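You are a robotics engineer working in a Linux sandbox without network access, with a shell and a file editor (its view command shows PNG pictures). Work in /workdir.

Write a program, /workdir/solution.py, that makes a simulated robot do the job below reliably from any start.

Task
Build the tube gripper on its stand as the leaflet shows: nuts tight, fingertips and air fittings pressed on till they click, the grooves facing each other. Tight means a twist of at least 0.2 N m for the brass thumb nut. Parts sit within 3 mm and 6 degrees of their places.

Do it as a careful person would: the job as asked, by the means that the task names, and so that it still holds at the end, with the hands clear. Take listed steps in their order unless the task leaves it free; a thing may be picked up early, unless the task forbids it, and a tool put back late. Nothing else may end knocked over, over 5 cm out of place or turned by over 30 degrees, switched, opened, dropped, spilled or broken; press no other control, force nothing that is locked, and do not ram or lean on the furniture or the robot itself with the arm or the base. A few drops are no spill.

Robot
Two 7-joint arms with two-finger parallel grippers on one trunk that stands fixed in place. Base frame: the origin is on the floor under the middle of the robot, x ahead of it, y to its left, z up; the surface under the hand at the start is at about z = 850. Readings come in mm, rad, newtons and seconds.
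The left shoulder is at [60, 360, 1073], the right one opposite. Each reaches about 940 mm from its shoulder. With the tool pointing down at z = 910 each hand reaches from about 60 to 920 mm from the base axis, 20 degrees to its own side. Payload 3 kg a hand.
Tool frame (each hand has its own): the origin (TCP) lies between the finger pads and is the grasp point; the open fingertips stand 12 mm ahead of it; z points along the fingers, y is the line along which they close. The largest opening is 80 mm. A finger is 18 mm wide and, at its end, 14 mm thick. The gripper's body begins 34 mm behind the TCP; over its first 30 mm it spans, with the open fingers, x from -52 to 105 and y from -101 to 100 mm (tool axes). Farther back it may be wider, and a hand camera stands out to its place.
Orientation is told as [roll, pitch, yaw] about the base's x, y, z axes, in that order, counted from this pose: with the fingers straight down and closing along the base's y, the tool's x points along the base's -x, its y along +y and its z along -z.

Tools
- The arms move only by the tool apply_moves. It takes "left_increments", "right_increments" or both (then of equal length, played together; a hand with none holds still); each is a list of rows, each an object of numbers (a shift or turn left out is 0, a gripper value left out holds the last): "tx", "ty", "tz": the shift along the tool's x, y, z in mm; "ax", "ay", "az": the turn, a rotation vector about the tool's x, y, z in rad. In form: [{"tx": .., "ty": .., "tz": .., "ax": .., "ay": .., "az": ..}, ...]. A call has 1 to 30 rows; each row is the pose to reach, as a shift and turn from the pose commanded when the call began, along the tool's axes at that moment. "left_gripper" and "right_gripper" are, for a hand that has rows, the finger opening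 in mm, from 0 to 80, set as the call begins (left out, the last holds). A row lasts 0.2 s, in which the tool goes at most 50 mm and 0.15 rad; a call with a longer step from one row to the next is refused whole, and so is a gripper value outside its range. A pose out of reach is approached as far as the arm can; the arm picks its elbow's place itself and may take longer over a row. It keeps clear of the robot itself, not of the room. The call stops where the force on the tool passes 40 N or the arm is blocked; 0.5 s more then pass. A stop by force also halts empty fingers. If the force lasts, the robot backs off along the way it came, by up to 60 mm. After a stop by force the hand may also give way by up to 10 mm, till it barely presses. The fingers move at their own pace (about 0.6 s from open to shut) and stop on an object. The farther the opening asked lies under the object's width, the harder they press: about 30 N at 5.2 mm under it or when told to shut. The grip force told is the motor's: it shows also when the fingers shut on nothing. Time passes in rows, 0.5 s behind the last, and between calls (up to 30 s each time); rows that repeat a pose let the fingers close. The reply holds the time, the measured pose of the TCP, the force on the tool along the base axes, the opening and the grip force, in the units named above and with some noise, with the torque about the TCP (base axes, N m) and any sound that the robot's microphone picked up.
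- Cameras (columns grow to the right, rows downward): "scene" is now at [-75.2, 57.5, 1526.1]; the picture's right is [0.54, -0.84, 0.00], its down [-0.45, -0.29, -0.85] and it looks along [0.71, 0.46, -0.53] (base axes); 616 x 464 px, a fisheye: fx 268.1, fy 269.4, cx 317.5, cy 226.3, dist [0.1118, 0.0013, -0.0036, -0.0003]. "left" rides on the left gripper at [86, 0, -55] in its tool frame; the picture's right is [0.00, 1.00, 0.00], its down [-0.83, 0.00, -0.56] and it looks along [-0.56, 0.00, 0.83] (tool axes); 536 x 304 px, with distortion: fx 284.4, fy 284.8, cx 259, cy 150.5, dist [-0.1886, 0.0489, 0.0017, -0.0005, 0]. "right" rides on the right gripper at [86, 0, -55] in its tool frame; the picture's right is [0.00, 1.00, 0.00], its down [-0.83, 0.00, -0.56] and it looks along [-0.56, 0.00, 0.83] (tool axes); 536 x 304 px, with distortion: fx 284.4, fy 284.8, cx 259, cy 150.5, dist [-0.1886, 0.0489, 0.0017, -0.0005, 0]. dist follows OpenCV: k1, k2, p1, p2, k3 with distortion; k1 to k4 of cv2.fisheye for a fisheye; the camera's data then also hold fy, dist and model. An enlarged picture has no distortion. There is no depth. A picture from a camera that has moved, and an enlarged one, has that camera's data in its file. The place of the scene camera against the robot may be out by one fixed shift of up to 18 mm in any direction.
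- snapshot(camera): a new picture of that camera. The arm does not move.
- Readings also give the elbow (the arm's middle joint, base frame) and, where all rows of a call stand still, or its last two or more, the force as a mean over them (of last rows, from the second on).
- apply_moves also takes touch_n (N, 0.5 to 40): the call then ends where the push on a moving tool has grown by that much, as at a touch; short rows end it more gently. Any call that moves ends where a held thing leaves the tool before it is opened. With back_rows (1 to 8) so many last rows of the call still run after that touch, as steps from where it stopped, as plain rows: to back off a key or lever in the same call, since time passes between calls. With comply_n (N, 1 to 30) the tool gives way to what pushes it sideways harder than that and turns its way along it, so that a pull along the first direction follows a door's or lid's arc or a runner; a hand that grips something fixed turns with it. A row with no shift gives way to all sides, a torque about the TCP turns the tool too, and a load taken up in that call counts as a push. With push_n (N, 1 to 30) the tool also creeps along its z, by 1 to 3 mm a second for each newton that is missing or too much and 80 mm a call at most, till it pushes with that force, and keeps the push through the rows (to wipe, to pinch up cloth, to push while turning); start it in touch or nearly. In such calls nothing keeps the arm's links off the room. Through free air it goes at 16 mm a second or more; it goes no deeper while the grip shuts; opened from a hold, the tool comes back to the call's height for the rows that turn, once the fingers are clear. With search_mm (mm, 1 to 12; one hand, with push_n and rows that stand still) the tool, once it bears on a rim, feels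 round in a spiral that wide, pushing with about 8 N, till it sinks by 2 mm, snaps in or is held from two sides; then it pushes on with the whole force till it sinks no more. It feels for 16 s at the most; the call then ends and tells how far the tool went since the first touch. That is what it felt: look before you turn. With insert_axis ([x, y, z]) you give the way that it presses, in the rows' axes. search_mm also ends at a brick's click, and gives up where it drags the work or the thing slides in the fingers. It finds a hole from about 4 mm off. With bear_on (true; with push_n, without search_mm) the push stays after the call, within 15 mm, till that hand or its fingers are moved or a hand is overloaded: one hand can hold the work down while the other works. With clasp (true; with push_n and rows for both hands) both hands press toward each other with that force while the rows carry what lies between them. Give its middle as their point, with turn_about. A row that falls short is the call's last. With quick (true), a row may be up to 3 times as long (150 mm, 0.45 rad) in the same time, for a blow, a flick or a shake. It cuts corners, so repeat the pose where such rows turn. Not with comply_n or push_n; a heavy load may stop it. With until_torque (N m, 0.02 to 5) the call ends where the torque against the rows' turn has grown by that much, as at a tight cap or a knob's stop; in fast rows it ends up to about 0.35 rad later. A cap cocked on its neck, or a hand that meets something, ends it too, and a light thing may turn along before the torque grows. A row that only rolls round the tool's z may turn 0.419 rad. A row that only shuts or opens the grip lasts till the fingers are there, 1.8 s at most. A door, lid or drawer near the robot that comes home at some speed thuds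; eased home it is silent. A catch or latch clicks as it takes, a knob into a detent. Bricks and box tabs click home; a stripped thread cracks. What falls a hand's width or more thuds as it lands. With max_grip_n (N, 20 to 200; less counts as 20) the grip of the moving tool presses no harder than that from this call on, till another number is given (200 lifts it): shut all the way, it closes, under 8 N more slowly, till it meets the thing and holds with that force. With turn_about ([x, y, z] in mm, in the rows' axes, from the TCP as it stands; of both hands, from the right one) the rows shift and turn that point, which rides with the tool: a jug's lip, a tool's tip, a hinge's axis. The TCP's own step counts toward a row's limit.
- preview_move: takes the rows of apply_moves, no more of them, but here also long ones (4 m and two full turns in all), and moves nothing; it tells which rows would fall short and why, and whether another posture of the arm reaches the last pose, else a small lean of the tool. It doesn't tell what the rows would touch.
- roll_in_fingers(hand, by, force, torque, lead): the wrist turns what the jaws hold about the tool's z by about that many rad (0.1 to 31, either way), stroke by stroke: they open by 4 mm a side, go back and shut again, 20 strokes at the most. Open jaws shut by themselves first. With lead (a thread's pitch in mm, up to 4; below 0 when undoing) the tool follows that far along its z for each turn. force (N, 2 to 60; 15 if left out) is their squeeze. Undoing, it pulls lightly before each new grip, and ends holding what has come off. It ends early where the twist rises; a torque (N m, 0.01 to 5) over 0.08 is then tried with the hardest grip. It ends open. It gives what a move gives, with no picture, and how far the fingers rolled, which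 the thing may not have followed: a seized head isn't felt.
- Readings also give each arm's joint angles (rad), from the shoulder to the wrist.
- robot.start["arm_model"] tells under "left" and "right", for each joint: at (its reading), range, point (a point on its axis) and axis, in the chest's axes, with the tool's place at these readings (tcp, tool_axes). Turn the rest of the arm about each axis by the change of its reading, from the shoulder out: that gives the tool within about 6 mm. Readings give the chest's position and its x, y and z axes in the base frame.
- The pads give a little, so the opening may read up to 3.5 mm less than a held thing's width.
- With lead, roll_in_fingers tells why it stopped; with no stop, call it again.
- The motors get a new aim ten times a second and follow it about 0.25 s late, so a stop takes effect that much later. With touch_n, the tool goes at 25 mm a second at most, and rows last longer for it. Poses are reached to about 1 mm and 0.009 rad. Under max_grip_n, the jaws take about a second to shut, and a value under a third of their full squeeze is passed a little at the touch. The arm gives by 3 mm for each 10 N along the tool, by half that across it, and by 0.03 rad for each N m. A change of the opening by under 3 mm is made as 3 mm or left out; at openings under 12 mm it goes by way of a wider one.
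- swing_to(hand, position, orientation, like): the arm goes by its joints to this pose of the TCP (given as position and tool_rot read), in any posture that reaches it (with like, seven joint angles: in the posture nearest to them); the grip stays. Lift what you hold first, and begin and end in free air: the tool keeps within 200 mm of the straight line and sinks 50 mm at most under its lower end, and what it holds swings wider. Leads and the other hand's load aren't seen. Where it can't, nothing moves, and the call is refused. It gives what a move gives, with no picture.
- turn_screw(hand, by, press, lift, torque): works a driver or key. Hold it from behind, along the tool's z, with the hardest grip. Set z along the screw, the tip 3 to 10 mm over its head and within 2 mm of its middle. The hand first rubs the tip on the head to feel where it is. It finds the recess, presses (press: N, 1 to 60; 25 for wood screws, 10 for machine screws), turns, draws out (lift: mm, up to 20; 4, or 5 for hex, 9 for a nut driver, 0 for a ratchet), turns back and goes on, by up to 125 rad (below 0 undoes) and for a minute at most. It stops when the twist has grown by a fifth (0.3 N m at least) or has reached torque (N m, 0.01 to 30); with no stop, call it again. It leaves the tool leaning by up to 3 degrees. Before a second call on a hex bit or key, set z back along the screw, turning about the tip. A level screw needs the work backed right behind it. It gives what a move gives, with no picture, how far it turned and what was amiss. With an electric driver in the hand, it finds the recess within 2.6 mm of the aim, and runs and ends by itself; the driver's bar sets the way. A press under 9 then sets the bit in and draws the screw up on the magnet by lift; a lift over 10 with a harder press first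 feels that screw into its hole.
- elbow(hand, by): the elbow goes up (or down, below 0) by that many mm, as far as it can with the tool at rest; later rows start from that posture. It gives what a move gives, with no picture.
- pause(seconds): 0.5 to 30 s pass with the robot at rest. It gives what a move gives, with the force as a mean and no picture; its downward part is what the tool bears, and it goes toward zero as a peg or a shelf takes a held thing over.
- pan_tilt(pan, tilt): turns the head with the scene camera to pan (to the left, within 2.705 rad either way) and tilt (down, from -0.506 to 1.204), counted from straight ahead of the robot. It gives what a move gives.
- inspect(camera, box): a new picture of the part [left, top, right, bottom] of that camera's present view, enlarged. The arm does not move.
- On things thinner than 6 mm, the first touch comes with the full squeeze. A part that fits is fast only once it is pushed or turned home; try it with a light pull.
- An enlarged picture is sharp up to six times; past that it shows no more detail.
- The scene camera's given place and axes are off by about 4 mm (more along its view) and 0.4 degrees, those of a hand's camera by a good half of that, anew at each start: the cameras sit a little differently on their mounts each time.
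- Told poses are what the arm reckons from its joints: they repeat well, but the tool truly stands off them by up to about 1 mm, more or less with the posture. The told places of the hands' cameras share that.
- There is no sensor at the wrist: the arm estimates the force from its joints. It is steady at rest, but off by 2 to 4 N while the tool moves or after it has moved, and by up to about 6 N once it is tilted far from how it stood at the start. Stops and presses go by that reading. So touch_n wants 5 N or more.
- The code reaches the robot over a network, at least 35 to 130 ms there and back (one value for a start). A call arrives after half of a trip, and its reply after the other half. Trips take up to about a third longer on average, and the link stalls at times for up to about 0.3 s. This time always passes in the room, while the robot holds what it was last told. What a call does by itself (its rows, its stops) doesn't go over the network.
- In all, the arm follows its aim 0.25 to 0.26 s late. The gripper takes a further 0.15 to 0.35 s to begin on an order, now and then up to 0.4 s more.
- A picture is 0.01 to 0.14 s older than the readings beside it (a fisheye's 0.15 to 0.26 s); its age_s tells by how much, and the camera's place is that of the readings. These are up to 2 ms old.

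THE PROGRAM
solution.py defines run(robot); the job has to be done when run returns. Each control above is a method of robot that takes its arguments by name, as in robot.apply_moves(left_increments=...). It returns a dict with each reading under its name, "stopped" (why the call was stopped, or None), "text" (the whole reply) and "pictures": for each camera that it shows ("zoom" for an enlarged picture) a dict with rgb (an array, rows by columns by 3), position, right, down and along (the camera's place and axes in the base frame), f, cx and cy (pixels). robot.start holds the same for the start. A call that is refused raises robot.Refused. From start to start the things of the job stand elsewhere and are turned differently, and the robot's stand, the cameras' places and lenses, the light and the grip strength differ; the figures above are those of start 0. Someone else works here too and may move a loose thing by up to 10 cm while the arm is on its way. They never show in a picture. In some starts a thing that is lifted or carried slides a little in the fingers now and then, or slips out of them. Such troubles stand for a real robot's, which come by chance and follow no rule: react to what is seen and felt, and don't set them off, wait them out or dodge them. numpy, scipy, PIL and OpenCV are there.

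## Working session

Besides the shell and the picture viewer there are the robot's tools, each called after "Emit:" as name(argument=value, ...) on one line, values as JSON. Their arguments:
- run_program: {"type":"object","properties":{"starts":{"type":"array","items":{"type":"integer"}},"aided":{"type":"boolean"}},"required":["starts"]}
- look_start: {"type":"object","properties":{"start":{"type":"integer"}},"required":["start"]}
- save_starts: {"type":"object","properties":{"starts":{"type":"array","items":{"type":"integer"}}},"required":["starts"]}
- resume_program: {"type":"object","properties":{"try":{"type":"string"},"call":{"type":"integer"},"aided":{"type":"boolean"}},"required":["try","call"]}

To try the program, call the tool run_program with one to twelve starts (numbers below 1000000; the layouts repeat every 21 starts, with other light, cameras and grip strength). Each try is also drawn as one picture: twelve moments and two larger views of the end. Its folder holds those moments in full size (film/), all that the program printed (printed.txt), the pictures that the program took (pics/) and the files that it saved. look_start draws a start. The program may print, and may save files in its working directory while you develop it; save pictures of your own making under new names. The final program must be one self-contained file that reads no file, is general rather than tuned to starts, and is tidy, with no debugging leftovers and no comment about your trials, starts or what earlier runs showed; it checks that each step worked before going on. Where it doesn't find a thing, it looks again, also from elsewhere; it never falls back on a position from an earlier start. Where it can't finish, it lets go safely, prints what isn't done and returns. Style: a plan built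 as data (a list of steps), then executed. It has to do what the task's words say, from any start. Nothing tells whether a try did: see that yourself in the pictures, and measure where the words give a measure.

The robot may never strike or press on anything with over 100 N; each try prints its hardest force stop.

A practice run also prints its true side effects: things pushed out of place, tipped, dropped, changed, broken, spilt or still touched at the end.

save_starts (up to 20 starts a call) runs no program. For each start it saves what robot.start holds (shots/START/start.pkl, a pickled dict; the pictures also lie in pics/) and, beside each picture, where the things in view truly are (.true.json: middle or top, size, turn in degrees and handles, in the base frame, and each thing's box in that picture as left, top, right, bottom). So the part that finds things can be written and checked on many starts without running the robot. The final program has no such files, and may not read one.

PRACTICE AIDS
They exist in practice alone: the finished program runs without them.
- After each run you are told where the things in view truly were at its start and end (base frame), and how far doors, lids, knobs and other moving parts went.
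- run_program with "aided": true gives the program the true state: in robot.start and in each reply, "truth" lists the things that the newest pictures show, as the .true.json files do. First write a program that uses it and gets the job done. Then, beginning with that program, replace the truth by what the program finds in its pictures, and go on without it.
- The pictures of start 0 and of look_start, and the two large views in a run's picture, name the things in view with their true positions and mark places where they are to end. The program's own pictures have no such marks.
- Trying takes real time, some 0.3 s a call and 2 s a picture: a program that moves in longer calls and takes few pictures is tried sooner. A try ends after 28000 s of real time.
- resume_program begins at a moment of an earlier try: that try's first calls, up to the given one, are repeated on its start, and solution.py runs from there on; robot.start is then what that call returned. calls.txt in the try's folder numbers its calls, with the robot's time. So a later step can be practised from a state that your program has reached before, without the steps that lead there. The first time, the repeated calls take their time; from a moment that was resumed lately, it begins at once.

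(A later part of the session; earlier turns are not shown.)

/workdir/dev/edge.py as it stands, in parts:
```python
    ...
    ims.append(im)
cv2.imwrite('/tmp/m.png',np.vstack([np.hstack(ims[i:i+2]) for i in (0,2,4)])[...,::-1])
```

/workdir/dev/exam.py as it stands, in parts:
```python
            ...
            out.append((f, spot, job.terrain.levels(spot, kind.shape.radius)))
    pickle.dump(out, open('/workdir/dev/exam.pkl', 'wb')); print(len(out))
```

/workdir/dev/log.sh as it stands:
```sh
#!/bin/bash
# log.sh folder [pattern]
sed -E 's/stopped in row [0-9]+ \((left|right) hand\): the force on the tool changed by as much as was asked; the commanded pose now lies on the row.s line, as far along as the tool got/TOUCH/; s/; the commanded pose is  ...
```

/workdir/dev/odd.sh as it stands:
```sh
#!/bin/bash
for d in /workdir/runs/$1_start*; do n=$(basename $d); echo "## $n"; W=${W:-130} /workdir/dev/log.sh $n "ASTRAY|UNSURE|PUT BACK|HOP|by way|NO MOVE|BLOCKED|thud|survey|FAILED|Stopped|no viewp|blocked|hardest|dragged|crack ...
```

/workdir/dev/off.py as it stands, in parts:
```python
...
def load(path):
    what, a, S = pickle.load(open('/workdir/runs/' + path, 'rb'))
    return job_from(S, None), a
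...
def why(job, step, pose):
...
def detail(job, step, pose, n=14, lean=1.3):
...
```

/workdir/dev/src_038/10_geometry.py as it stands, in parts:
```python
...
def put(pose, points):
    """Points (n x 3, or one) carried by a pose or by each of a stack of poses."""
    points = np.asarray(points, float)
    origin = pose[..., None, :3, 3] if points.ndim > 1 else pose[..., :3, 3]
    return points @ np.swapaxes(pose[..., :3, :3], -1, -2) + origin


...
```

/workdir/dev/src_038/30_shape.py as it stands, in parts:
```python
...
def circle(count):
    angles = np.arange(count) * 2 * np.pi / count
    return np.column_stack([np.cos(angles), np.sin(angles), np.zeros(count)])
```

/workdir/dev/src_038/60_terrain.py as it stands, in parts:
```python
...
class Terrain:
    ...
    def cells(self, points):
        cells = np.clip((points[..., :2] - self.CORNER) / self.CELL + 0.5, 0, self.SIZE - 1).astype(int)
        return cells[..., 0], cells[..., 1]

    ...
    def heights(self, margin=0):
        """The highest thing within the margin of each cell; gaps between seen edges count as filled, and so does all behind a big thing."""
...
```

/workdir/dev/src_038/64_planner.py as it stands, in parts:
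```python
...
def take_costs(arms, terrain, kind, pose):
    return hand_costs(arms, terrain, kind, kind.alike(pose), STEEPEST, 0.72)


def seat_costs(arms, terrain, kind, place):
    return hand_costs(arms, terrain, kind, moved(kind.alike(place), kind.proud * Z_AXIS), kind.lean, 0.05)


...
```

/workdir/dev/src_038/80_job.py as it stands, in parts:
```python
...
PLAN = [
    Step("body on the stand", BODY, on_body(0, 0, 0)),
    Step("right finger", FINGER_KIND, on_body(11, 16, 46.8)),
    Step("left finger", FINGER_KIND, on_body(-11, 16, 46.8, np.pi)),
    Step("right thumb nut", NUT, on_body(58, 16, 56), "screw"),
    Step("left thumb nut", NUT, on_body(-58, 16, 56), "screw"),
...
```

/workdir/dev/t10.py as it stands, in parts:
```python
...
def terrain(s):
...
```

Emit:
run_program(starts=[98,99,100,101,102,103,105,106,133,139])

```text
start 98: the program ran to its end; ended at 1808 s after 1116 calls; force stops 0; side effects: none; picture: runs/040_start98/film.png
truly, at the start (base frame, mm): service stand middle [624.0, 158.0, 873.0], turned -89.0 degrees; gripper body middle [731.0, 416.0, 891.0], turned -88.0 degrees; gripper finger middle [472.0, 336.0, 877.0], turned -96.0 degrees; jaw sensor middle [527.0, 175.0, 879.0], turned 156.0 degrees; gripper finger middle [557.0, 409.0, 885.0], turned -55.0 degrees; jaw sensor middle [527.0, -54.0, 879.0], turned -128.0 degrees; grooved fingertip middle [763.0, 2.0, 860.0], turned 62.0 degrees; brass thumb nut middle [710.0, 260.0, 866.0], turned -98.0 degrees; air fitting middle [521.0, 30.0, 865.0], turned 57.0 degrees; grooved fingertip middle [728.0, -52.0, 869.0], turned -176.0 degrees; brass thumb nut middle [696.0, -126.0, 866.0], turned 9.0 degrees; air fitting middle [596.0, -140.0, 865.0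], turned 130.0 degrees; gripper kit board middle [616.0, 158.0, 860.0], turned -89.0 degrees; blank tube middle [521.0, 626.0, 905.0], turned -90.0 degrees
truly, at the end (base frame, mm): service stand middle [625.0, 158.0, 873.0], turned -89.0 degrees; gripper body middle [621.0, 158.0, 908.0], turned -89.0 degrees; gripper finger middle [636.0, 197.0, 949.0], turned 91.0 degrees; jaw sensor middle [595.0, 104.0, 900.0], turned -146.0 degrees; gripper finger middle [637.0, 119.0, 949.0], turned -89.0 degrees; jaw sensor middle [594.0, 212.0, 900.0], turned -81.0 degrees; grooved fingertip middle [636.0, 172.0, 975.0], turned 91.0 degrees; brass thumb nut middle [637.0, 100.0, 939.0], turned -3.0 degrees; air fitting middle [594.0, 176.0, 898.0], turned -145.0 degrees; grooved fingertip middle [636.0, 145.0, 975.0], turned -89.0 degrees; brass thumb nut middle [636.0, 216.0, 939.0], turned -16.0 degrees; air fitting middle [595.0, 140.0, 898.0], turned -137.0 degrees; blank tube middle [521.0, 626.0, 905.0], turned -90.0 degrees; sample tube middle [521.0, 678.0, 905.0], turned -90.0 degrees; glass test tube middle [547.0, 677.0, 905.0], turned -90.0 degrees; cream tube rack middle [535.0, 690.0, 881.0], turned -90.0 degrees
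The gripper is built.

start 99: the program ran to its end; ended at 1631 s after 986 calls; force stops 0; side effects: none; picture: runs/040_start99/film.png
truly, at the start (base frame, mm): service stand middle [618.0, 160.0, 873.0], turned -90.0 degrees; gripper body middle [684.0, 463.0, 891.0], turned 51.0 degrees; gripper finger middle [424.0, 378.0, 859.0], turned 144.0 degrees; jaw sensor middle [537.0, -130.0, 879.0], turned -8.0 degrees; gripper finger middle [453.0, 246.0, 877.0], turned -147.0 degrees; jaw sensor middle [464.0, 32.0, 871.0], turned -7.0 degrees; grooved fingertip middle [720.0, 34.0, 869.0], turned -47.0 degrees; brass thumb nut middle [756.0, 202.0, 858.0], turned -4.0 degrees; air fitting middle [523.0, 54.0, 865.0], turned -7.0 degrees; grooved fingertip middle [761.0, -74.0, 861.0], turned -150.0 degrees; brass thumb nut middle [661.0, -39.0, 866.0], turned -149.0 degrees; air fitting middle [526.0, 150.0, 865.0], turned -61.0 degrees; gripper kit board middle [610.0, 160.0, 860.0], turned -90.0 degrees
truly, at the end (base frame, mm): service stand middle [618.0, 160.0, 873.0], turned -90.0 degrees; gripper body middle [614.0, 160.0, 908.0], turned -91.0 degrees; gripper finger middle [631.0, 199.0, 949.0], turned 90.0 degrees; jaw sensor middle [588.0, 106.0, 900.0], turned 40.0 degrees; gripper finger middle [630.0, 121.0, 949.0], turned -90.0 degrees; jaw sensor middle [589.0, 214.0, 900.0], turned 28.0 degrees; grooved fingertip middle [631.0, 173.0, 975.0], turned 90.0 degrees; brass thumb nut middle [631.0, 218.0, 939.0], turned -52.0 degrees; air fitting middle [588.0, 142.0, 898.0], turned -178.0 degrees; grooved fingertip middle [630.0, 147.0, 975.0], turned -91.0 degrees; brass thumb nut middle [630.0, 102.0, 939.0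], turned -176.0 degrees; air fitting middle [589.0, 178.0, 898.0], turned 160.0 degrees; blank tube middle [521.0, 626.0, 905.0], turned -90.0 degrees; sample tube middle [521.0, 678.0, 905.0], turned -90.0 degrees; cream tube rack middle [535.0, 690.0, 881.0], turned -90.0 degrees; lab beaker middle [680.0, 640.0, 897.0], turned -70.0 degrees
The gripper is built.

start 100: the program ran to its end; ended at 1414 s after 865 calls; force stops 0; side effects: none; picture: runs/040_start100/film.png
truly, at the start (base frame, mm): service stand middle [677.0, 97.0, 873.0], turned -89.0 degrees; gripper body middle [712.0, 421.0, 890.0], turned -177.0 degrees; gripper finger middle [586.0, 392.0, 885.0], turned -8.0 degrees; jaw sensor middle [568.0, 178.0, 879.0], turned 38.0 degrees; gripper finger middle [549.0, 322.0, 885.0], turned -162.0 degrees; jaw sensor middle [515.0, -62.0, 871.0], turned -38.0 degrees; grooved fingertip middle [754.0, -106.0, 869.0], turned 96.0 degrees; brass thumb nut middle [668.0, -60.0, 866.0], turned -72.0 degrees; air fitting middle [571.0, 64.0, 865.0], turned 46.0 degrees; grooved fingertip middle [787.0, 136.0, 869.0], turned 30.0 degrees; brass thumb nut middle [813.0, -101.0, 858.0], turned 48.0 degrees; air fitting middle [550.0, 13.0, 865.0], turned 18.0 degrees; gripper kit board middle [669.0, 96.0, 860.0], turned -89.0 degrees; blank tube middle [571.0, 576.0, 905.0], turned -90.0 degrees; sample tube middle [571.0, 628.0, 905.0], turned -90.0 degrees; glass test tube middle [597.0, 627.0, 905.0], turned -90.0 degrees
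truly, at the end (base frame, mm): service stand middle [678.0, 97.0, 873.0], turned -89.0 degrees; gripper body middle [674.0, 96.0, 908.0], turned -88.0 degrees; gripper finger middle [691.0, 58.0, 949.0], turned -88.0 degrees; jaw sensor middle [649.0, 42.0, 900.0], turned -6.0 degrees; gripper finger middle [688.0, 136.0, 949.0], turned 92.0 degrees; jaw sensor middle [646.0, 150.0, 900.0], turned 18.0 degrees; grooved fingertip middle [690.0, 83.0, 975.0], turned -88.0 degrees; brass thumb nut middle [691.0, 39.0, 939.0], turned -103.0 degrees; air fitting middle [647.0, 114.0, 898.0], turned 176.0 degrees; grooved fingertip middle [689.0, 110.0, 975.0], turned 92.0 degrees; brass thumb nut middle [688.0, 155.0, 939.0], turned 125.0 degrees; air fitting middle [648.0, 78.0, 898.0], turned -139.0 degrees; blank tube middle [571.0, 576.0, 905.0], turned -90.0 degrees; sample tube middle [571.0, 628.0, 905.0], turned -90.0 degrees; glass test tube middle [597.0, 627.0, 905.0], turned -90.0 degrees; cream tube rack middle [585.0, 640.0, 881.0], turned -90.0 degrees
The gripper is built.

start 101: the program ran to its end; ended at 1513 s after 910 calls; force stops 0; side effects: none; picture: runs/040_start101/film.png
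truly, at the start (base frame, mm): service stand middle [741.0, 213.0, 873.0], turned -92.0 degrees; gripper body middle [786.0, 461.0, 891.0], turned 44.0 degrees; gripper finger middle [630.0, 305.0, 885.0], turned 93.0 degrees; jaw sensor middle [742.0, -93.0, 879.0], turned -29.0 degrees; gripper finger middle [585.0, 524.0, 859.0], turned 65.0 degrees; jaw sensor middle [570.0, 86.0, 871.0], turned 26.0 degrees; grooved fingertip middle [728.0, 4.0, 869.0], turned -103.0 degrees; brass thumb nut middle [865.0, -3.0, 863.0], turned -95.0 degrees; air fitting middle [616.0, 21.0, 865.0], turned -164.0 degrees; grooved fingertip middle [762.0, 40.0, 869.0], turned 144.0 degrees; brass thumb nut middle [729.0, 89.0, 866.0], turned -108.0 degrees; air fitting middle [486.0, -124.0, 857.0], turned 33.0 degrees; gripper kit board middle [733.0, 214.0, 860.0], turned -92.0 degrees
truly, at the end (base frame, mm): service stand middle [742.0, 213.0, 873.0], turned -92.0 degrees; gripper body middle [737.0, 213.0, 908.0], turned -92.0 degrees; gripper finger middle [752.0, 173.0, 949.0], turned -91.0 degrees; jaw sensor middle [713.0, 268.0, 900.0], turned 4.0 degrees; gripper finger middle [755.0, 251.0, 949.0], turned 89.0 degrees; jaw sensor middle [710.0, 160.0, 900.0], turned 53.0 degrees; grooved fingertip middle [754.0, 226.0, 975.0], turned 88.0 degrees; brass thumb nut middle [756.0, 270.0, 939.0], turned 28.0 degrees; air fitting middle [711.0, 196.0, 898.0], turned -179.0 degrees; grooved fingertip middle [753.0, 199.0, 975.0], turned -91.0 degrees; brass thumb nut middle [751.0, 154.0, 939.0], turned -96.0 degrees; air fitting middle [712.0, 232.0, 898.0], turned 8.0 degrees; blank tube middle [621.0, 676.0, 905.0], turned -90.0 degrees; sample tube middle [621.0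, 728.0, 905.0], turned -90.0 degrees
truly, parts that move: left glassware cupboard door turns from 0 (shut) to 108 (open) degrees: 0 at the start, 0 to 0 on the way, 0 at the end
The gripper is built.

start 102: the program ran to its end; ended at 1763 s after 1080 calls; force stops 0; side effects: none; picture: runs/040_start102/film.png
truly, at the start (base frame, mm): service stand middle [652.0, 188.0, 873.0], turned -90.0 degrees; gripper body middle [707.0, 436.0, 891.0], turned -123.0 degrees; gripper finger middle [557.0, 463.0, 885.0], turned -5.0 degrees; jaw sensor middle [610.0, -88.0, 879.0], turned -114.0 degrees; gripper finger middle [541.0, 155.0, 885.0], turned 127.0 degrees; jaw sensor middle [565.0, 85.0, 879.0], turned 155.0 degrees; grooved fingertip middle [643.0, -6.0, 869.0], turned -92.0 degrees; brass thumb nut middle [742.0, 177.0, 866.0], turned -174.0 degrees; air fitting middle [508.0, 5.0, 857.0], turned 161.0 degrees; grooved fingertip middle [800.0, 216.0, 861.0], turned 69.0 degrees; brass thumb nut middle [777.0, -2.0, 861.0], turned -53.0 degrees; air fitting middle [553.0, 288.0, 865.0], turned 8.0 degrees; gripper kit board middle [644.0, 188.0, 860.0], turned -90.0 degrees; blank tube middle [571.0, 626.0, 905.0], turned -90.0 degrees; glass test tube middle [597.0, 677.0, 905.0], turned -90.0 degrees; sample tube middle [571.0, 678.0, 905.0], turned -90.0 degrees
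truly, at the end (base frame, mm): service stand middle [652.0, 188.0, 873.0], turned -90.0 degrees; gripper body middle [648.0, 188.0, 908.0], turned -90.0 degrees; gripper finger middle [664.0, 226.0, 949.0], turned 91.0 degrees; jaw sensor middle [622.0, 241.0, 900.0], turned -70.0 degrees; gripper finger middle [665.0, 149.0, 949.0], turned -89.0 degrees; jaw sensor middle [622.0, 134.0, 900.0], turned -174.0 degrees; grooved fingertip middle [665.0, 201.0, 975.0], turned 89.0 degrees; brass thumb nut middle [664.0, 246.0, 939.0], turned -75.0 degrees; air fitting middle [622.0, 206.0, 898.0], turned -42.0 degrees; grooved fingertip middle [664.0, 174.0, 975.0], turned -89.0 degrees; brass thumb nut middle [664.0, 130.0, 939.0], turned 4.0 degrees; air fitting middle [622.0, 170.0, 898.0], turned -167.0 degrees; blank tube middle [571.0, 626.0, 905.0], turned -90.0 degrees; sample tube middle [571.0, 678.0, 905.0], turned -90.0 degrees; glass test tube middle [597.0, 677.0, 905.0], turned -90.0 degrees; cream tube rack middle [585.0, 690.0, 881.0], turned -90.0 degrees
The gripper is built.

start 103: the program ran to its end; ended at 2176 s after 1304 calls; force stops 0; side effects: none; picture: runs/040_start103/film.png
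truly, at the start (base frame, mm): service stand middle [618.0, 160.0, 873.0], turned -90.0 degrees; gripper body middle [609.0, 357.0, 891.0], turned 65.0 degrees; gripper finger middle [638.0, 532.0, 877.0], turned 21.0 degrees; jaw sensor middle [577.0, -198.0, 871.0], turned 51.0 degrees; gripper finger middle [508.0, 86.0, 885.0], turned -103.0 degrees; jaw sensor middle [584.0, -18.0, 879.0], turned 78.0 degrees; grooved fingertip middle [766.0, 167.0, 861.0], turned 105.0 degrees; brass thumb nut middle [760.0, -9.0, 858.0], turned -34.0 degrees; air fitting middle [512.0, -100.0, 865.0], turned 27.0 degrees; grooved fingertip middle [690.0, -100.0, 869.0], turned 25.0 degrees; brass thumb nut middle [777.0, -101.0, 858.0], turned 25.0 degrees; air fitting middle [534.0, 220.0, 865.0], turned -57.0 degrees; gripper kit board middle [610.0, 160.0, 860.0], turned -90.0 degrees
truly, at the end (base frame, mm): service stand middle [618.0, 160.0, 873.0], turned -90.0 degrees; gripper body middle [613.0, 159.0, 908.0], turned -90.0 degrees; gripper finger middle [629.0, 121.0, 949.0], turned -90.0 degrees; jaw sensor middle [587.0, 105.0, 900.0], turned 95.0 degrees; gripper finger middle [629.0, 198.0, 949.0], turned 91.0 degrees; jaw sensor middle [588.0, 213.0, 900.0], turned 36.0 degrees; grooved fingertip middle [630.0, 173.0, 975.0], turned 89.0 degrees; brass thumb nut middle [629.0, 101.0, 939.0], turned -46.0 degrees; air fitting middle [587.0, 178.0, 898.0], turned 174.0 degrees; grooved fingertip middle [629.0, 146.0, 975.0], turned -91.0 degrees; brass thumb nut middle [629.0, 217.0, 939.0], turned 36.0 degrees; air fitting middle [587.0, 142.0, 898.0], turned 113.0 degrees; blank tube middle [521.0, 626.0, 905.0], turned -90.0 degrees; cream tube rack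 middle [535.0, 690.0, 881.0], turned -90.0 degrees; lab beaker middle [680.0, 640.0, 897.0], turned -70.0 degrees
The gripper is built.

start 105: the program ran to its end; ended at 1732 s after 1076 calls; force stops 0; side effects: none; picture: runs/040_start105/film.png
truly, at the start (base frame, mm): service stand middle [782.0, 154.0, 873.0], turned -89.0 degrees; gripper body middle [840.0, 390.0, 891.0], turned -22.0 degrees; gripper finger middle [609.0, 423.0, 877.0], turned 99.0 degrees; jaw sensor middle [739.0, -145.0, 879.0], turned -31.0 degrees; gripper finger middle [660.0, 144.0, 885.0], turned 121.0 degrees; jaw sensor middle [619.0, -85.0, 871.0], turned -56.0 degrees; grooved fingertip middle [785.0, -53.0, 869.0], turned -79.0 degrees; brass thumb nut middle [798.0, -124.0, 866.0], turned 55.0 degrees; air fitting middle [683.0, 88.0, 865.0], turned 68.0 degrees; grooved fingertip middle [761.0, 18.0, 869.0], turned -174.0 degrees; brass thumb nut middle [879.0, 154.0, 866.0], turned 101.0 degrees; air fitting middle [850.0, -146.0, 865.0], turned -94.0 degrees; gripper kit board middle [774.0, 154.0, 860.0], turned -89.0 degrees
truly, at the end (base frame, mm): service stand middle [782.0, 154.0, 873.0], turned -89.0 degrees; gripper body middle [777.0, 154.0, 908.0], turned -89.0 degrees; gripper finger middle [794.0, 115.0, 949.0], turned -90.0 degrees; jaw sensor middle [752.0, 100.0, 900.0], turned -70.0 degrees; gripper finger middle [793.0, 193.0, 949.0], turned 92.0 degrees; jaw sensor middle [751.0, 207.0, 900.0], turned -10.0 degrees; grooved fingertip middle [794.0, 141.0, 975.0], turned -91.0 degrees; brass thumb nut middle [794.0, 96.0, 939.0], turned 30.0 degrees; air fitting middle [751.0, 172.0, 898.0], turned -155.0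 degrees; grooved fingertip middle [794.0, 167.0, 975.0], turned 91.0 degrees; brass thumb nut middle [793.0, 212.0, 939.0], turned 19.0 degrees; air fitting middle [752.0, 136.0, 898.0], turned 171.0 degrees; blank tube middle [671.0, 626.0, 905.0], turned -90.0 degrees
The gripper is built.

start 106: the program ran to its end; ended at 1710 s after 1044 calls; force stops 0; side effects: none; picture: runs/040_start106/film.png
truly, at the start (base frame, mm): service stand middle [664.0, 109.0, 873.0], turned -91.0 degrees; gripper body middle [738.0, 354.0, 891.0], turned -148.0 degrees; gripper finger middle [588.0, 243.0, 885.0], turned 40.0 degrees; jaw sensor middle [551.0, -133.0, 879.0], turned -109.0 degrees; gripper finger middle [493.0, 350.0, 859.0], turned 111.0 degrees; jaw sensor middle [538.0, 69.0, 879.0], turned -136.0 degrees; grooved fingertip middle [757.0, 89.0, 869.0], turned 102.0 degrees; brass thumb nut middle [640.0, -73.0, 866.0], turned -81.0 degrees; air fitting middle [595.0, -250.0, 857.0], turned 160.0 degrees; grooved fingertip middle [774.0, -1.0, 869.0], turned 106.0 degrees; brass thumb nut middle [836.0, -67.0, 858.0], turned 110.0 degrees; air fitting middle [566.0, -186.0, 865.0], turned 48.0 degrees; gripper kit board middle [656.0, 109.0, 860.0], turned -91.0 degrees; blank tube middle [571.0, 576.0, 905.0], turned -90.0 degrees; gripper leaflet middle [936.0, 204.0, 983.0], turned -91.0 degrees; lab beaker middle [730.0, 590.0, 897.0], turned -70.0 degrees
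truly, at the end (base frame, mm): service stand middle [663.0, 109.0, 873.0], turned -91.0 degrees; gripper body middle [659.0, 109.0, 908.0], turned -91.0 degrees; gripper finger middle [676.0, 148.0, 949.0], turned 90.0 degrees; jaw sensor middle [633.0, 56.0, 900.0], turned -65.0 degrees; gripper finger middle [675.0, 70.0, 949.0], turned -90.0 degrees; jaw sensor middle [634.0, 163.0, 900.0], turned -115.0 degrees; grooved fingertip middle [676.0, 123.0, 975.0], turned 89.0 degrees; brass thumb nut middle [675.0, 51.0, 939.0], turned -94.0 degrees; air fitting middle [633.0, 127.0, 898.0], turned 152.0 degrees; grooved fingertip middle [675.0, 95.0, 975.0], turned -90.0 degrees; brass thumb nut middle [676.0, 167.0, 939.0], turned -159.0 degrees; air fitting middle [633.0, 91.0, 898.0], turned 141.0 degrees; blank tube middle [571.0, 576.0, 905.0], turned -90.0 degrees; cream tube rack middle [585.0, 640.0, 881.0], turned -90.0 degrees
The gripper is built.

start 133: the program ran to its end; ended at 2057 s after 1196 calls; force stops 0; side effects: none; picture: runs/040_start133/film.png
truly, at the start (base frame, mm): service stand middle [718.0, 60.0, 873.0], turned -90.0 degrees; gripper body middle [793.0, 365.0, 891.0], turned -79.0 degrees; gripper finger middle [552.0, 175.0, 859.0], turned 86.0 degrees; jaw sensor middle [689.0, -184.0, 879.0], turned -14.0 degrees; gripper finger middle [582.0, 334.0, 886.0], turned 29.0 degrees; jaw sensor middle [643.0, -313.0, 871.0], turned -155.0 degrees; grooved fingertip middle [823.0, -177.0, 869.0], turned 25.0 degrees; brass thumb nut middle [817.0, 90.0, 866.0], turned 1.0 degrees; air fitting middle [632.0, 147.0, 865.0], turned -20.0 degrees; grooved fingertip middle [799.0, -93.0, 869.0], turned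 85.0 degrees; brass thumb nut middle [832.0, -25.0, 866.0], turned -50.0 degrees; air fitting middle [705.0, -236.0, 865.0], turned 45.0 degrees; gripper kit board middle [710.0, 60.0, 860.0], turned -90.0 degrees; gripper leaflet middle [975.0, 108.0, 983.0], turned -93.0 degrees; blank tube middle [621.0, 526.0, 905.0], turned -90.0 degrees
truly, at the end (base frame, mm): service stand middle [718.0, 60.0, 873.0], turned -90.0 degrees; gripper body middle [714.0, 60.0, 908.0], turned -90.0 degrees; gripper finger middle [731.0, 21.0, 949.0], turned -90.0 degrees; jaw sensor middle [689.0, 6.0, 900.0], turned -38.0 degrees; gripper finger middle [730.0, 99.0, 949.0], turned 91.0 degrees; jaw sensor middle [687.0, 113.0, 900.0], turned -127.0 degrees; grooved fingertip middle [730.0, 73.0, 975.0], turned 90.0 degrees; brass thumb nut middle [731.0, 2.0, 939.0], turned 106.0 degrees; air fitting middle [688.0, 78.0, 898.0], turned 170.0 degrees; grooved fingertip middle [731.0, 47.0, 975.0], turned -89.0 degrees; brass thumb nut middle [730.0, 118.0, 939.0], turned 30.0 degrees; air fitting middle [688.0, 42.0, 898.0], turned -170.0 degrees; blank tube middle [621.0, 526.0, 905.0], turned -90.0 degrees; glass test tube middle [647.0, 577.0, 905.0], turned -90.0 degrees; cream tube rack middle [635.0, 590.0, 881.0], turned -90.0 degrees
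The gripper is built.

start 139: the program ran to its end; ended at 1769 s after 1112 calls; force stops 0; side effects: none; picture: runs/040_start139/film.png
truly, at the start (base frame, mm): service stand middle [674.0, 75.0, 873.0], turned -91.0 degrees; gripper body middle [748.0, 347.0, 891.0], turned 118.0 degrees; gripper finger middle [551.0, 220.0, 885.0], turned 147.0 degrees; jaw sensor middle [637.0, -199.0, 879.0], turned 139.0 degrees; gripper finger middle [629.0, 272.0, 885.0], turned 166.0 degrees; jaw sensor middle [516.0, -121.0, 871.0], turned -123.0 degrees; grooved fingertip middle [716.0, -142.0, 869.0], turned -32.0 degrees; brass thumb nut middle [789.0, 12.0, 866.0], turned -80.0 degrees; air fitting middle [513.0, 7.0, 857.0], turned 16.0 degrees; grooved fingertip middle [815.0, -78.0, 860.0], turned 62.0 degrees; brass thumb nut middle [807.0, 63.0, 863.0], turned 86.0 degrees; air fitting middle [549.0, -270.0, 857.0], turned -148.0 degrees; gripper kit board middle [666.0, 75.0, 860.0], turned -91.0 degrees; gripper leaflet middle [950.0, 117.0, 983.0], turned -91.0 degrees; blank tube middle [571.0, 526.0, 905.0], turned -90.0 degrees; lab beaker middle [730.0, 540.0, 897.0], turned -70.0 degrees
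truly, at the end (base frame, mm): service stand middle [675.0, 75.0, 873.0], turned -91.0 degrees; gripper body middle [671.0, 75.0, 908.0], turned -91.0 degrees; gripper finger middle [688.0, 114.0, 949.0], turned 89.0 degrees; jaw sensor middle [646.0, 129.0, 900.0], turned 123.0 degrees; gripper finger middle [687.0, 36.0, 949.0], turned -90.0 degrees; jaw sensor middle [644.0, 21.0, 900.0], turned -69.0 degrees; grooved fingertip middle [687.0, 88.0, 975.0], turned 89.0 degrees; brass thumb nut middle [688.0, 133.0, 939.0], turned 29.0 degrees; air fitting middle [645.0, 57.0, 898.0], turned 155.0 degrees; grooved fingertip middle [687.0, 61.0, 975.0], turned -91.0 degrees; brass thumb nut middle [686.0, 17.0, 939.0], turned -150.0 degrees; air fitting middle [645.0, 93.0, 898.0], turned 156.0 degrees; cream tube rack middle [585.0, 590.0, 881.0], turned -90.0 degrees; lab beaker middle [730.0, 540.0, 897.0], turned -70.0 degrees
The gripper is built.
```

```bash
cd /workdir; N=24 W=150 dev/odd.sh 040
```

```text
## 040_start100
## 040_start101
## 040_start102
 134 183s examine left thumb nut 0.45 score 6 col 0.08 at [838.5 48. 859.3] up [0.7 -0.11 0.7 ] low 847.6 UNSURE
 321 531s pregrasp thumb nut 0.06 score -46 col 0.04 at [430. 0.3 858.9] up [0. -0. 1.] low 850.9 d [0.55 4.13 -0.1 ] [-0. 0. -0.] deg UNSURE
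 321 531s ASTRAY (array([429.44, -3.85, 859.03]),)
 335 555s examine right thumb nut 0.42 score 2 col 0.02 at [447. 3.3 864.4] up [-0.93 -0.01 -0.38] low 849.7 UNSURE
 801 1260s examine right air fitting 0.47 score 8 col 0.02 at [615.1 -87.6 874.1] up [0.05 0.08 1. ] low 859.9 UNSURE
 821 1296s examine left air fitting 0.46 score 6 col 0.02 at [567.5 84.8 877.2] up [-0.07 0.03 1. ] low 863.0 UNSURE
 918 1465s NO MOVE
 925 1483s dragged [-27.66 0. 0. ] None
 946 1518s ASTRAY (array([440.78, 4.22, 882.55]),)
## 040_start103
 223 384s examine left finger 0.38 score -8 at [489. 186.2 881.2] up [0.01 -0.41 0.91] low 852.9 UNSURE
 285 513s ASTRAY (array([740.84, -51.19, 912.6 ]),)
 295 523s examine right thumb nut 0.33 score -9 col 0.02 at [733.2 -46.6 873.4] up [0.88 -0.14 0.45] low 860.5 UNSURE
 569 934s ASTRAY (array([407.35, 3.8 , 912.94]),)
 579 945s examine left thumb nut 0.43 score 4 col 0.02 at [403.2 13.4 862.1] up [0.93 -0. 0.37] low 848.9 UNSURE
 947 1546s examine right air fitting 0.28 score -13 col 0.01 at [588.5 -26.6 871.4] up [-0.06 0.03 1. ] low 857.3 UNSURE
 956 1566s examine right air fitting 0.41 score 1 col 0.02 at [588.5 -21.6 875.5] up [-0.07 0.06 1. ] low 861.3 UNSURE
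 984 1620s ASTRAY (array([531.75, 228. , 927.33]),)
 994 1631s examine left air fitting 0.43 score 3 col 0.01 at [540.9 246.8 867.1] up [0.88 0.18 0.45] low 857.9 UNSURE
1222 2042s ASTRAY (array([585.78, 15.9 , 968.29]),)
1232 2053s examine left jaw sensor 0.28 score -15 col 0.02 at [567.8 18.1 868.9] up [0.99 0.15 -0.01] low 862.0 UNSURE
## 040_start105
 116 157s NO MOVE
## 040_start106
## 040_start133
 122 178s examine right finger 0.42 score 7 at [891.6 -83.2 855.1] up [0.16 -0.98 -0.08] low 840.9 UNSURE
 220 364s NO MOVE
 225 385s dragged [-0. -63.21 0. ] None
 331 602s examine right finger 0.43 score 10 at [613.4 -217.2 859.4] up [0.01 -1. 0. ] low 850.3 UNSURE
 349 660s pregrasp finger 0.55 score 47 at [588.7 337.2 887.9] up [0.02 -0.19 0.98] low 859.3 d [-1.82 -0.85 0.38] [-0.4 -0.4 1. ] deg UNSURE
 359 675s in hand finger 0.47 score 17 at [731. 98.7 976.2] up [0. 0.02 1. ] low 949.0 d [0.09 -0.22 -3.06] [0.1 1. 0.2] deg UNSURE
 367 701s seat finger 0.24 score -40 at [730.6 98.6 947.3] up [0. 0.02 1. ] low 920.0 d [-0.21 0.03 -1.01] [0.3 0.9 -2.3] deg UNSURE
 367 701s ASTRAY (array([730.85, 98.63, 948.51]),)
 370 706s seat finger 0.25 score -52 at [731.8 99. 950.4] up [0.01 0.02 1. ] low 922.8 d [-0.05 0.18 1.33] [0.8 1.2 1.9] deg UNSURE
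 372 712s seat finger 0.19 score -53 at [731.1 98.7 943.7] up [0.02 -0.01 1. ] low 916.1 d [0.09 0.04 -5.13] [1.2 -0.4 -0.2] deg UNSURE
 839 1452s ASTRAY (array([790.56, -78.33, 954.77]),)
1039 1781s examine right air fitting 0.46 score 7 col 0.02 at [692.8 -183.3 877.8] up [-0.02 0.07 1. ] low 863.6 UNSURE
## 040_start139
 705 1091s NO MOVE
 712 1104s dragged [11.04 -26.65 0. ] None
 830 1299s ASTRAY (array([706.13, -88.04, 945.47]),)
## 040_start98
 192 280s NO MOVE
 196 297s dragged [-58.4 -24.19 0. ] None
 276 464s ASTRAY (array([474.17, 357.67, 925.37]),)
 324 544s ASTRAY (array([710.66, 259.1 , 955.98]),)
 937 1500s examine right air fitting 0.48 score 9 col 0.62 at [523.3 -53.7 885.5] up [0.08 0.02 -1. ] low 871.1 UNSURE
 955 1528s examine right air fitting 0.43 score 3 col 0.02 at [412.9 -4.4 867.2] up [0.08 -0.05 1. ] low 853.0 UNSURE
## 040_start99
```

```bash
cd /workdir; W=210 dev/log.sh 040_start133 | awk '$1>=205 && $1<=460'; echo; W=210 dev/log.sh 040_start98 | awk '$1>=180 && $1<=215'
```

```text
 205 336s ===== body on the stand
 205 336s likely gripper body [(0.7, [796.0, 368.0]), (0.16, [905.0, 31.0]), (0.13, [641.0, -381.0]), (0.1, [972.0, -407.0])]
 210 350s swung right [-0.19 -0.58 -0.08 2.3 -0.05 1.42 -0.25]
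 220 364s examine left gripper body 0.82 score 550 at [794.3 364.6 890.8] up [-0. 0.02 1. ] low 856.9
 220 364s NO MOVE
 225 385s dragged [-0. -63.21 0. ] None
 236 399s examine left gripper body 0.78 score 451 at [784.6 322. 890.7] up [-0. 0.01 1. ] low 857.2
 236 399s move left final width 42.5 tcp in part [-0. 16. 34.] pick [1. -86.] put [0. -90.] to [716. 59. 876.] up [0. 0. 1.] cpu 125 mem 185
 239 407s pregrasp gripper body 0.79 score 407 at [784.6 321.7 890.8] up [-0. 0. 1.] low 857.3 d [0. -0.31 -1.66] [0.1 0.3 -0.1] deg
 243 414s descent None [0.05 -0.23 0.71] gap 43.9 42.5
 246 419s work 0.82 score 116 at [718.5 59.6 872.6] up [0. 0. 1.] low 858.8 d [-0.87 0.13 -0.9 ] [-0. -0. 0.] deg
 248 421s in hand gripper body 0.83 score 313 at [715.1 58.8 930.2] up [-0.01 0. 1. ] low 896.7 d [-0.22 -0.35 -0.38] [0.2 -0.1 -0.3] deg
 248 421s room 22.29
 252 428s lower None [0.16 -0.51 0.3 ] [-2.2, -1.3, -1.3]
 255 431s work 0.82 score 155 at [718.3 58.2 872.1] up [0. -0. 1.] low 858.3 d [-0.27 -1.4 -0.53] [-0. 0. 0.1] deg
 255 431s seat gripper body 0.75 score 363 at [715.2 59.6 907.6] up [-0.01 0. 1. ] low 873.9 d [0.27 1.33 0.57] [0.5 -0.3 -0.3] deg
 255 431s ===== right finger
 255 431s likely finger [(0.68, [552.0, 174.0]), (0.46, [585.0, 332.0]), (0.46, [603.0, -191.0]), (0.26, [882.0, -17.0])]
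 264 460s examine left finger 0.80 score 140 at [552.8 173.9 858.3] up [0. -1. -0.01] low 849.3
 264 460s move right rest width 10 tcp in part [5. -8.2 36.8] pick [-25. -4.] put [55. 135.] to [500. 23. 853.] up [0. -0.18 0.98] cpu 150 mem 185
 271 484s pregrasp finger 0.82 score 123 at [553. 174.1 858.9] up [-0. -1. -0.01] low 850.0 d [0.26 0.21 -1.06] [-0.3 -0.1 0.1] deg
 276 490s descent None [0.57 -0.3 0.48] gap 9.1 10
 280 499s in hand finger 0.82 score 84 at [483.7 -0.5 894.8] up [0.01 -0.16 0.99] low 866.6 d [-0.28 0.16 0.64] [-0.9 -0.4 0.3] deg
 297 528s examine left finger 0.79 score 128 at [481.9 4.4 876.8] up [0. 0. 1.] low 849.7
 297 528s move left final width 18 tcp in part [5. 0. 32.] pick [-0. -135.] put [-0. -90.] to [731. 47. 921.] up [0. -0. 1.] cpu 154 mem 186
 300 535s pregrasp finger 0.80 score 75 at [482.1 4.8 878. ] up [0. 0. 1.] low 850.9 d [0.15 0.38 -0.07] [0.1 0.2 0.2] deg
 305 543s descent None [0.41 -0.01 -0.07] gap 17.5 18
 308 548s work 0.72 score 304 at [718.7 60. 900. ] up [-0. 0. 1.] low 859.1 d [0.41 1.8 0.78] [0. -0. -0.1] deg
 310 550s in hand finger 0.75 score 52 at [731.5 20.4 978.7] up [0.01 -0.01 1. ] low 951.4 d [-0.36 -0.88 -0.46] [-0.8 0.1 0.2] deg
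 310 550s room 20.71
 314 555s lower TOUCH [0.35 0.38 20.47] [-1.8, -0.4, -0.4]
 315 559s search [-0.95 -0.72 0.77] | stopped in row 3 (left hand): it sank and bears again, or is held from two sides
 318 562s work 0.74 score 185 at [718.3 59.8 899.8] up [0. 0. 1.] low 858.9 d [-0.38 -0.2 -0.13] [-0. 0. -0.3] deg
 318 562s seat finger 0.77 score 73 at [730.7 21.1 948.6] up [0. -0. 1.] low 921.5 d [-0.04 0.07 0.06] [-0.1 0. 0.6] deg
 318 562s ===== left finger
 318 562s likely finger [(0.46, [603.0, -191.0]), (0.43, [619.0, 354.0]), (0.26, [882.0, -17.0]), (0.25, [918.0, 300.0])]
 331 602s examine right finger 0.43 score 10 at [613.4 -217.2 859.4] up [0.01 -1. 0. ] low 850.3 UNSURE
 331 602s likely finger [(0.43, [619.0, 354.0]), (0.33, [643.0, -313.0]), (0.26, [882.0, -17.0]), (0.25, [698.0, -212.0])]
 336 638s swung right [-0.2 -0.58 -0.08 2.3 -0.04 1.42 -0.26]
 346 651s examine left finger 0.60 score 60 at [590.5 338.1 887.8] up [0.02 -0.18 0.98] low 859.3
 346 651s move left final width 18 tcp in part [9. 0. 35.] pick [10. -156.] put [-0. -90.] to [731. 71. 922.] up [-0. -0. 1.] cpu 206 mem 186
 349 660s pregrasp finger 0.55 score 47 at [588.7 337.2 887.9] up [0.02 -0.19 0.98] low 859.3 d [-1.82 -0.85 0.38] [-0.4 -0.4 1. ] deg UNSURE
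 354 667s descent None [-0.23 -0.36 0.4 ] gap 16.9 18
 357 673s work 0.73 score 218 at [718.6 60. 917.4] up [-0. 0. 1.] low 859.0 d [0.28 0.14 0.12] [0. -0.1 0. ] deg
 359 675s in hand finger 0.47 score 17 at [731. 98.7 976.2] up [0. 0.02 1. ] low 949.0 d [0.09 -0.22 -3.06] [0.1 1. 0.2] deg UNSURE
 359 675s room 22.57
 363 681s lower TOUCH [-0.7 -1.53 9.54] [0.4, -2.6, 1.8]
 364 698s search [4.4 -4.83 3.34] 
 367 701s work 0.65 score 334 at [718.3 59.8 917. ] up [-0. -0. 1.] low 858.6 d [-0.28 -0.16 -0.38] [0. 0.1 -0. ] deg
 367 701s seat finger 0.24 score -40 at [730.6 98.6 947.3] up [0. 0.02 1. ] low 920.0 d [-0.21 0.03 -1.01] [0.3 0.9 -2.3] deg UNSURE
 367 701s ASTRAY (array([730.85, 98.63, 948.51]),)
 370 706s work 0.62 score 252 at [719.1 60.1 917.7] up [-0. -0. 1.] low 859.4 d [0.76 0.29 0.76] [-0. -0. -0.3] deg
 370 706s seat finger 0.25 score -52 at [731.8 99. 950.4] up [0.01 0.02 1. ] low 922.8 d [-0.05 0.18 1.33] [0.8 1.2 1.9] deg UNSURE
 372 712s work 0.64 score 433 at [718.5 59.9 917.5] up [-0. 0. 1.] low 859.1 d [-0.57 -0.25 -0.22] [0. -0.1 0.3] deg
 372 712s seat finger 0.19 score -53 at [731.1 98.7 943.7] up [0.02 -0.01 1. ] low 916.1 d [0.09 0.04 -5.13] [1.2 -0.4 -0.2] deg UNSURE
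 381 725s examine left finger 0.86 score 158 at [734.2 90. 958.4] up [0.46 0. 0.89] low 921.9
 381 725s move left rest width 18 tcp in part [5.7 0. 31.9] pick [8. -84.] put [-10. -45.] to [500. -16. 851.] up [0.18 0. 0.98] cpu 218 mem 186
 384 739s pregrasp finger 0.90 score 130 at [734.4 90.1 958.5] up [0.46 -0. 0.89] low 922.0 d [0.2 0.09 0.1 ] [-0.2 -0.1 0. ] deg
 389 747s descent None [-0.5 0.43 0.53] gap 17.5 18
 393 754s in hand finger 0.87 score 102 at [484.2 -0.9 897.5] up [0.17 0. 0.99] low 866.3 d [0.17 -0.55 -0.03] [-0.1 -0.3 -0. ] deg
 406 771s examine left finger 0.84 score 149 at [479.5 5. 876.7] up [-0. -0. 1.] low 849.7
 406 771s move left final width 18 tcp in part [5. 0. 32.] pick [-0. -45.] put [0. -90.] to [731. 71. 922.] up [0. -0. 1.] cpu 222 mem 193
 409 780s pregrasp finger 0.74 score 124 at [479.4 4.9 877.5] up [-0. -0. 1.] low 850.4 d [-0.1 -0.12 -0.56] [-0.1 -0. 0.1] deg
 414 787s descent None [0.12 -0.71 -0.07] gap 17.5 18
 418 795s work 0.75 score 242 at [719. 59.5 918. ] up [-0. 0. 1.] low 859.7 d [0.53 -0.36 0.5 ] [-0. 0. 0.3] deg
 420 797s in hand finger 0.89 score 121 at [731.3 97.9 979.9] up [0.01 -0. 1. ] low 952.7 d [-0.29 -0.45 -0.35] [0.4 0.1 -0. ] deg
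 420 797s room 20.48
 424 804s lower None [-0.19 0.15 -0.25] [-2.3, -0.2, 3.0]
 427 807s work 0.69 score 376 at [718.7 59.9 917.2] up [-0. 0. 1.] low 858.8 d [-0.29 0.35 -0.82] [0. 0. -0.5] deg
 427 807s seat finger 0.66 score 93 at [731.5 98.6 948.8] up [-0. 0. 1.] low 921.7 d [0.14 -0.01 0.31] [-0.2 0.1 0.7] deg
 427 807s ===== right thumb nut
 427 807s likely thumb nut [(0.86, [820.0, 89.0]), (0.85, [820.0, 89.0]), (0.84, [834.0, -26.0]), (0.83, [834.0, -26.0])]
 437 822s examine left thumb nut 0.72 score 46 col 0.92 at [817.9 89.7 866.4] up [-0. -0.02 1. ] low 858.3
 437 822s move left rest width 25.2 tcp in part [-2.4 0. 21.6] pick [10. -165.] put [10. -30.] to [504. 0. 851.] up [0. 0. 1.] cpu 229 mem 207
 440 830s pregrasp thumb nut 0.69 score 41 at [818.2 89.7 866.5] up [0. 0.02 1. ] low 858.4 d [0.23 0. -0.67] [0.1 -0.1 0.2] deg
 445 837s descent None [-0.58 -0.35 -0.76] gap 24.5 25.2
 450 847s in hand thumb nut 0.68 score 39 col 0.93 at [503.7 -0.3 873.9] up [0. -0.01 1. ] low 865.8 d [-0.37 -0.4 0.22] [-0.1 0.2 -0. ] deg

 181 262s ===== body on the stand
 181 262s likely gripper body [(0.35, [764.0, 417.0]), (0.24, [766.0, 415.0]), (0.17, [827.0, 159.0]), (0.15, [471.0, 359.0])]
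 192 280s examine left gripper body 0.75 score 451 at [731.2 414.5 891.3] up [-0. 0.01 1. ] low 857.9
 192 280s NO MOVE
 196 297s dragged [-58.4 -24.19 0. ] None
 207 310s examine left gripper body 0.73 score 420 at [681.2 405.1 891.2] up [-0. 0.01 1. ] low 857.6
 207 310s move left final width 42.5 tcp in part [-0. 16. 34.] pick [1. -90.] put [0. -89.] to [621. 156. 876.] up [0. 0. 1.] cpu 81 mem 183
 210 318s pregrasp gripper body 0.76 score 383 at [682. 405.1 891.5] up [0. 0. 1.] low 858.2 d [0.72 0.04 -1.03] [-0.3 0.5 0.1] deg
 215 326s descent None [0.3 0.04 0.12] gap 44.1 42.5
```

```bash
cd /workdir/dev; cat > /tmp/a2.py <<'EOF'
import sys; sys.path.insert(0,'/workdir/dev')
from off import *
ims=[]
for st in ('040_start133/state/0220','040_start98/state/0192'):
    job,a = load('%s_nomove.pkl'%st)
    step,pose = PLAN[a[0]],a[1]
    why(job, step, pose)
    print('take', take_costs(job.arms, job.terrain, step.kind, pose).min(), 'seat', seat_costs(job.arms, job.terrain, step.kind, job.work@step.place).min())
    detail(job, step, pose, 3)
    H = job.terrain.heights(); im = cv2.applyColorMap(np.clip((H - 850) * 1.5, 0, 255).astype(np.uint8), cv2.COLORMAP_TURBO)
    for p in put(pose,step.kind.shape.corners):
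        i,j=job.terrain.cells(p); cv2.circle(im,(int(j),int(i)),2,(255,255,255),-1)
    ims.append(im[::-1,::-1][:, :800])
cv2.imwrite('/tmp/m.png',np.vstack(ims))
EOF
python /tmp/a2.py
```

```text
take left 0 min inf {}
take right 0 min inf {}
seat left 7 min 0.1 {-90: (0, 0)}
seat right 7 min 1.0 {90: (0, 0)}
take inf seat 0.11155566
left
  head/slant (102, -35) w 42.5 tcp [810. 366. 902.] fingers -0.1 hand 14.0 room 0.00 wrist 199 [ 0.16  1.   -0.04  0.99 -0.56  1.39  2.08]
  head/slant (102, -30) w 42.5 tcp [810. 367. 902.] fingers -0.3 hand 21.6 room 0.02 wrist 209 [ 0.13  0.96 -0.04  1.05 -0.49  1.32  2.05]
  head/slant (-78, 25) w 42.5 tcp [810. 367. 902.] fingers -0.5 hand 39.7 room 0.49 wrist 218 [ 0.11  0.92 -0.03  1.11 -0.42  1.26 -1.12]
right
take left 0 min inf {}
take right 0 min inf {}
seat left 7 min 0.1 {-90: (0, 0)}
seat right 7 min 0.1 {90: (0, 0)}
take inf seat 0.081568845
left
  head/slant (92, 5) w 42.5 tcp [747. 416. 901.] fingers 27.7 hand -11.2 room 0.64 wrist 248 [-0.09  0.62 -0.01  1.63  0.12  0.89  1.44]
  head/slant (-88, -5) w 42.5 tcp [747. 416. 901.] fingers 27.7 hand -11.2 room 1.01 wrist 248 [-0.09  0.62 -0.01  1.63  0.12  0.89 -1.7 ]
  head/slant (92, 10) w 42.5 tcp [747. 417. 900.] fingers 26.9 hand -11.4 room 0.72 wrist 247 [-0.11  0.62 -0.    1.62  0.22  0.91  1.36]
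right
```

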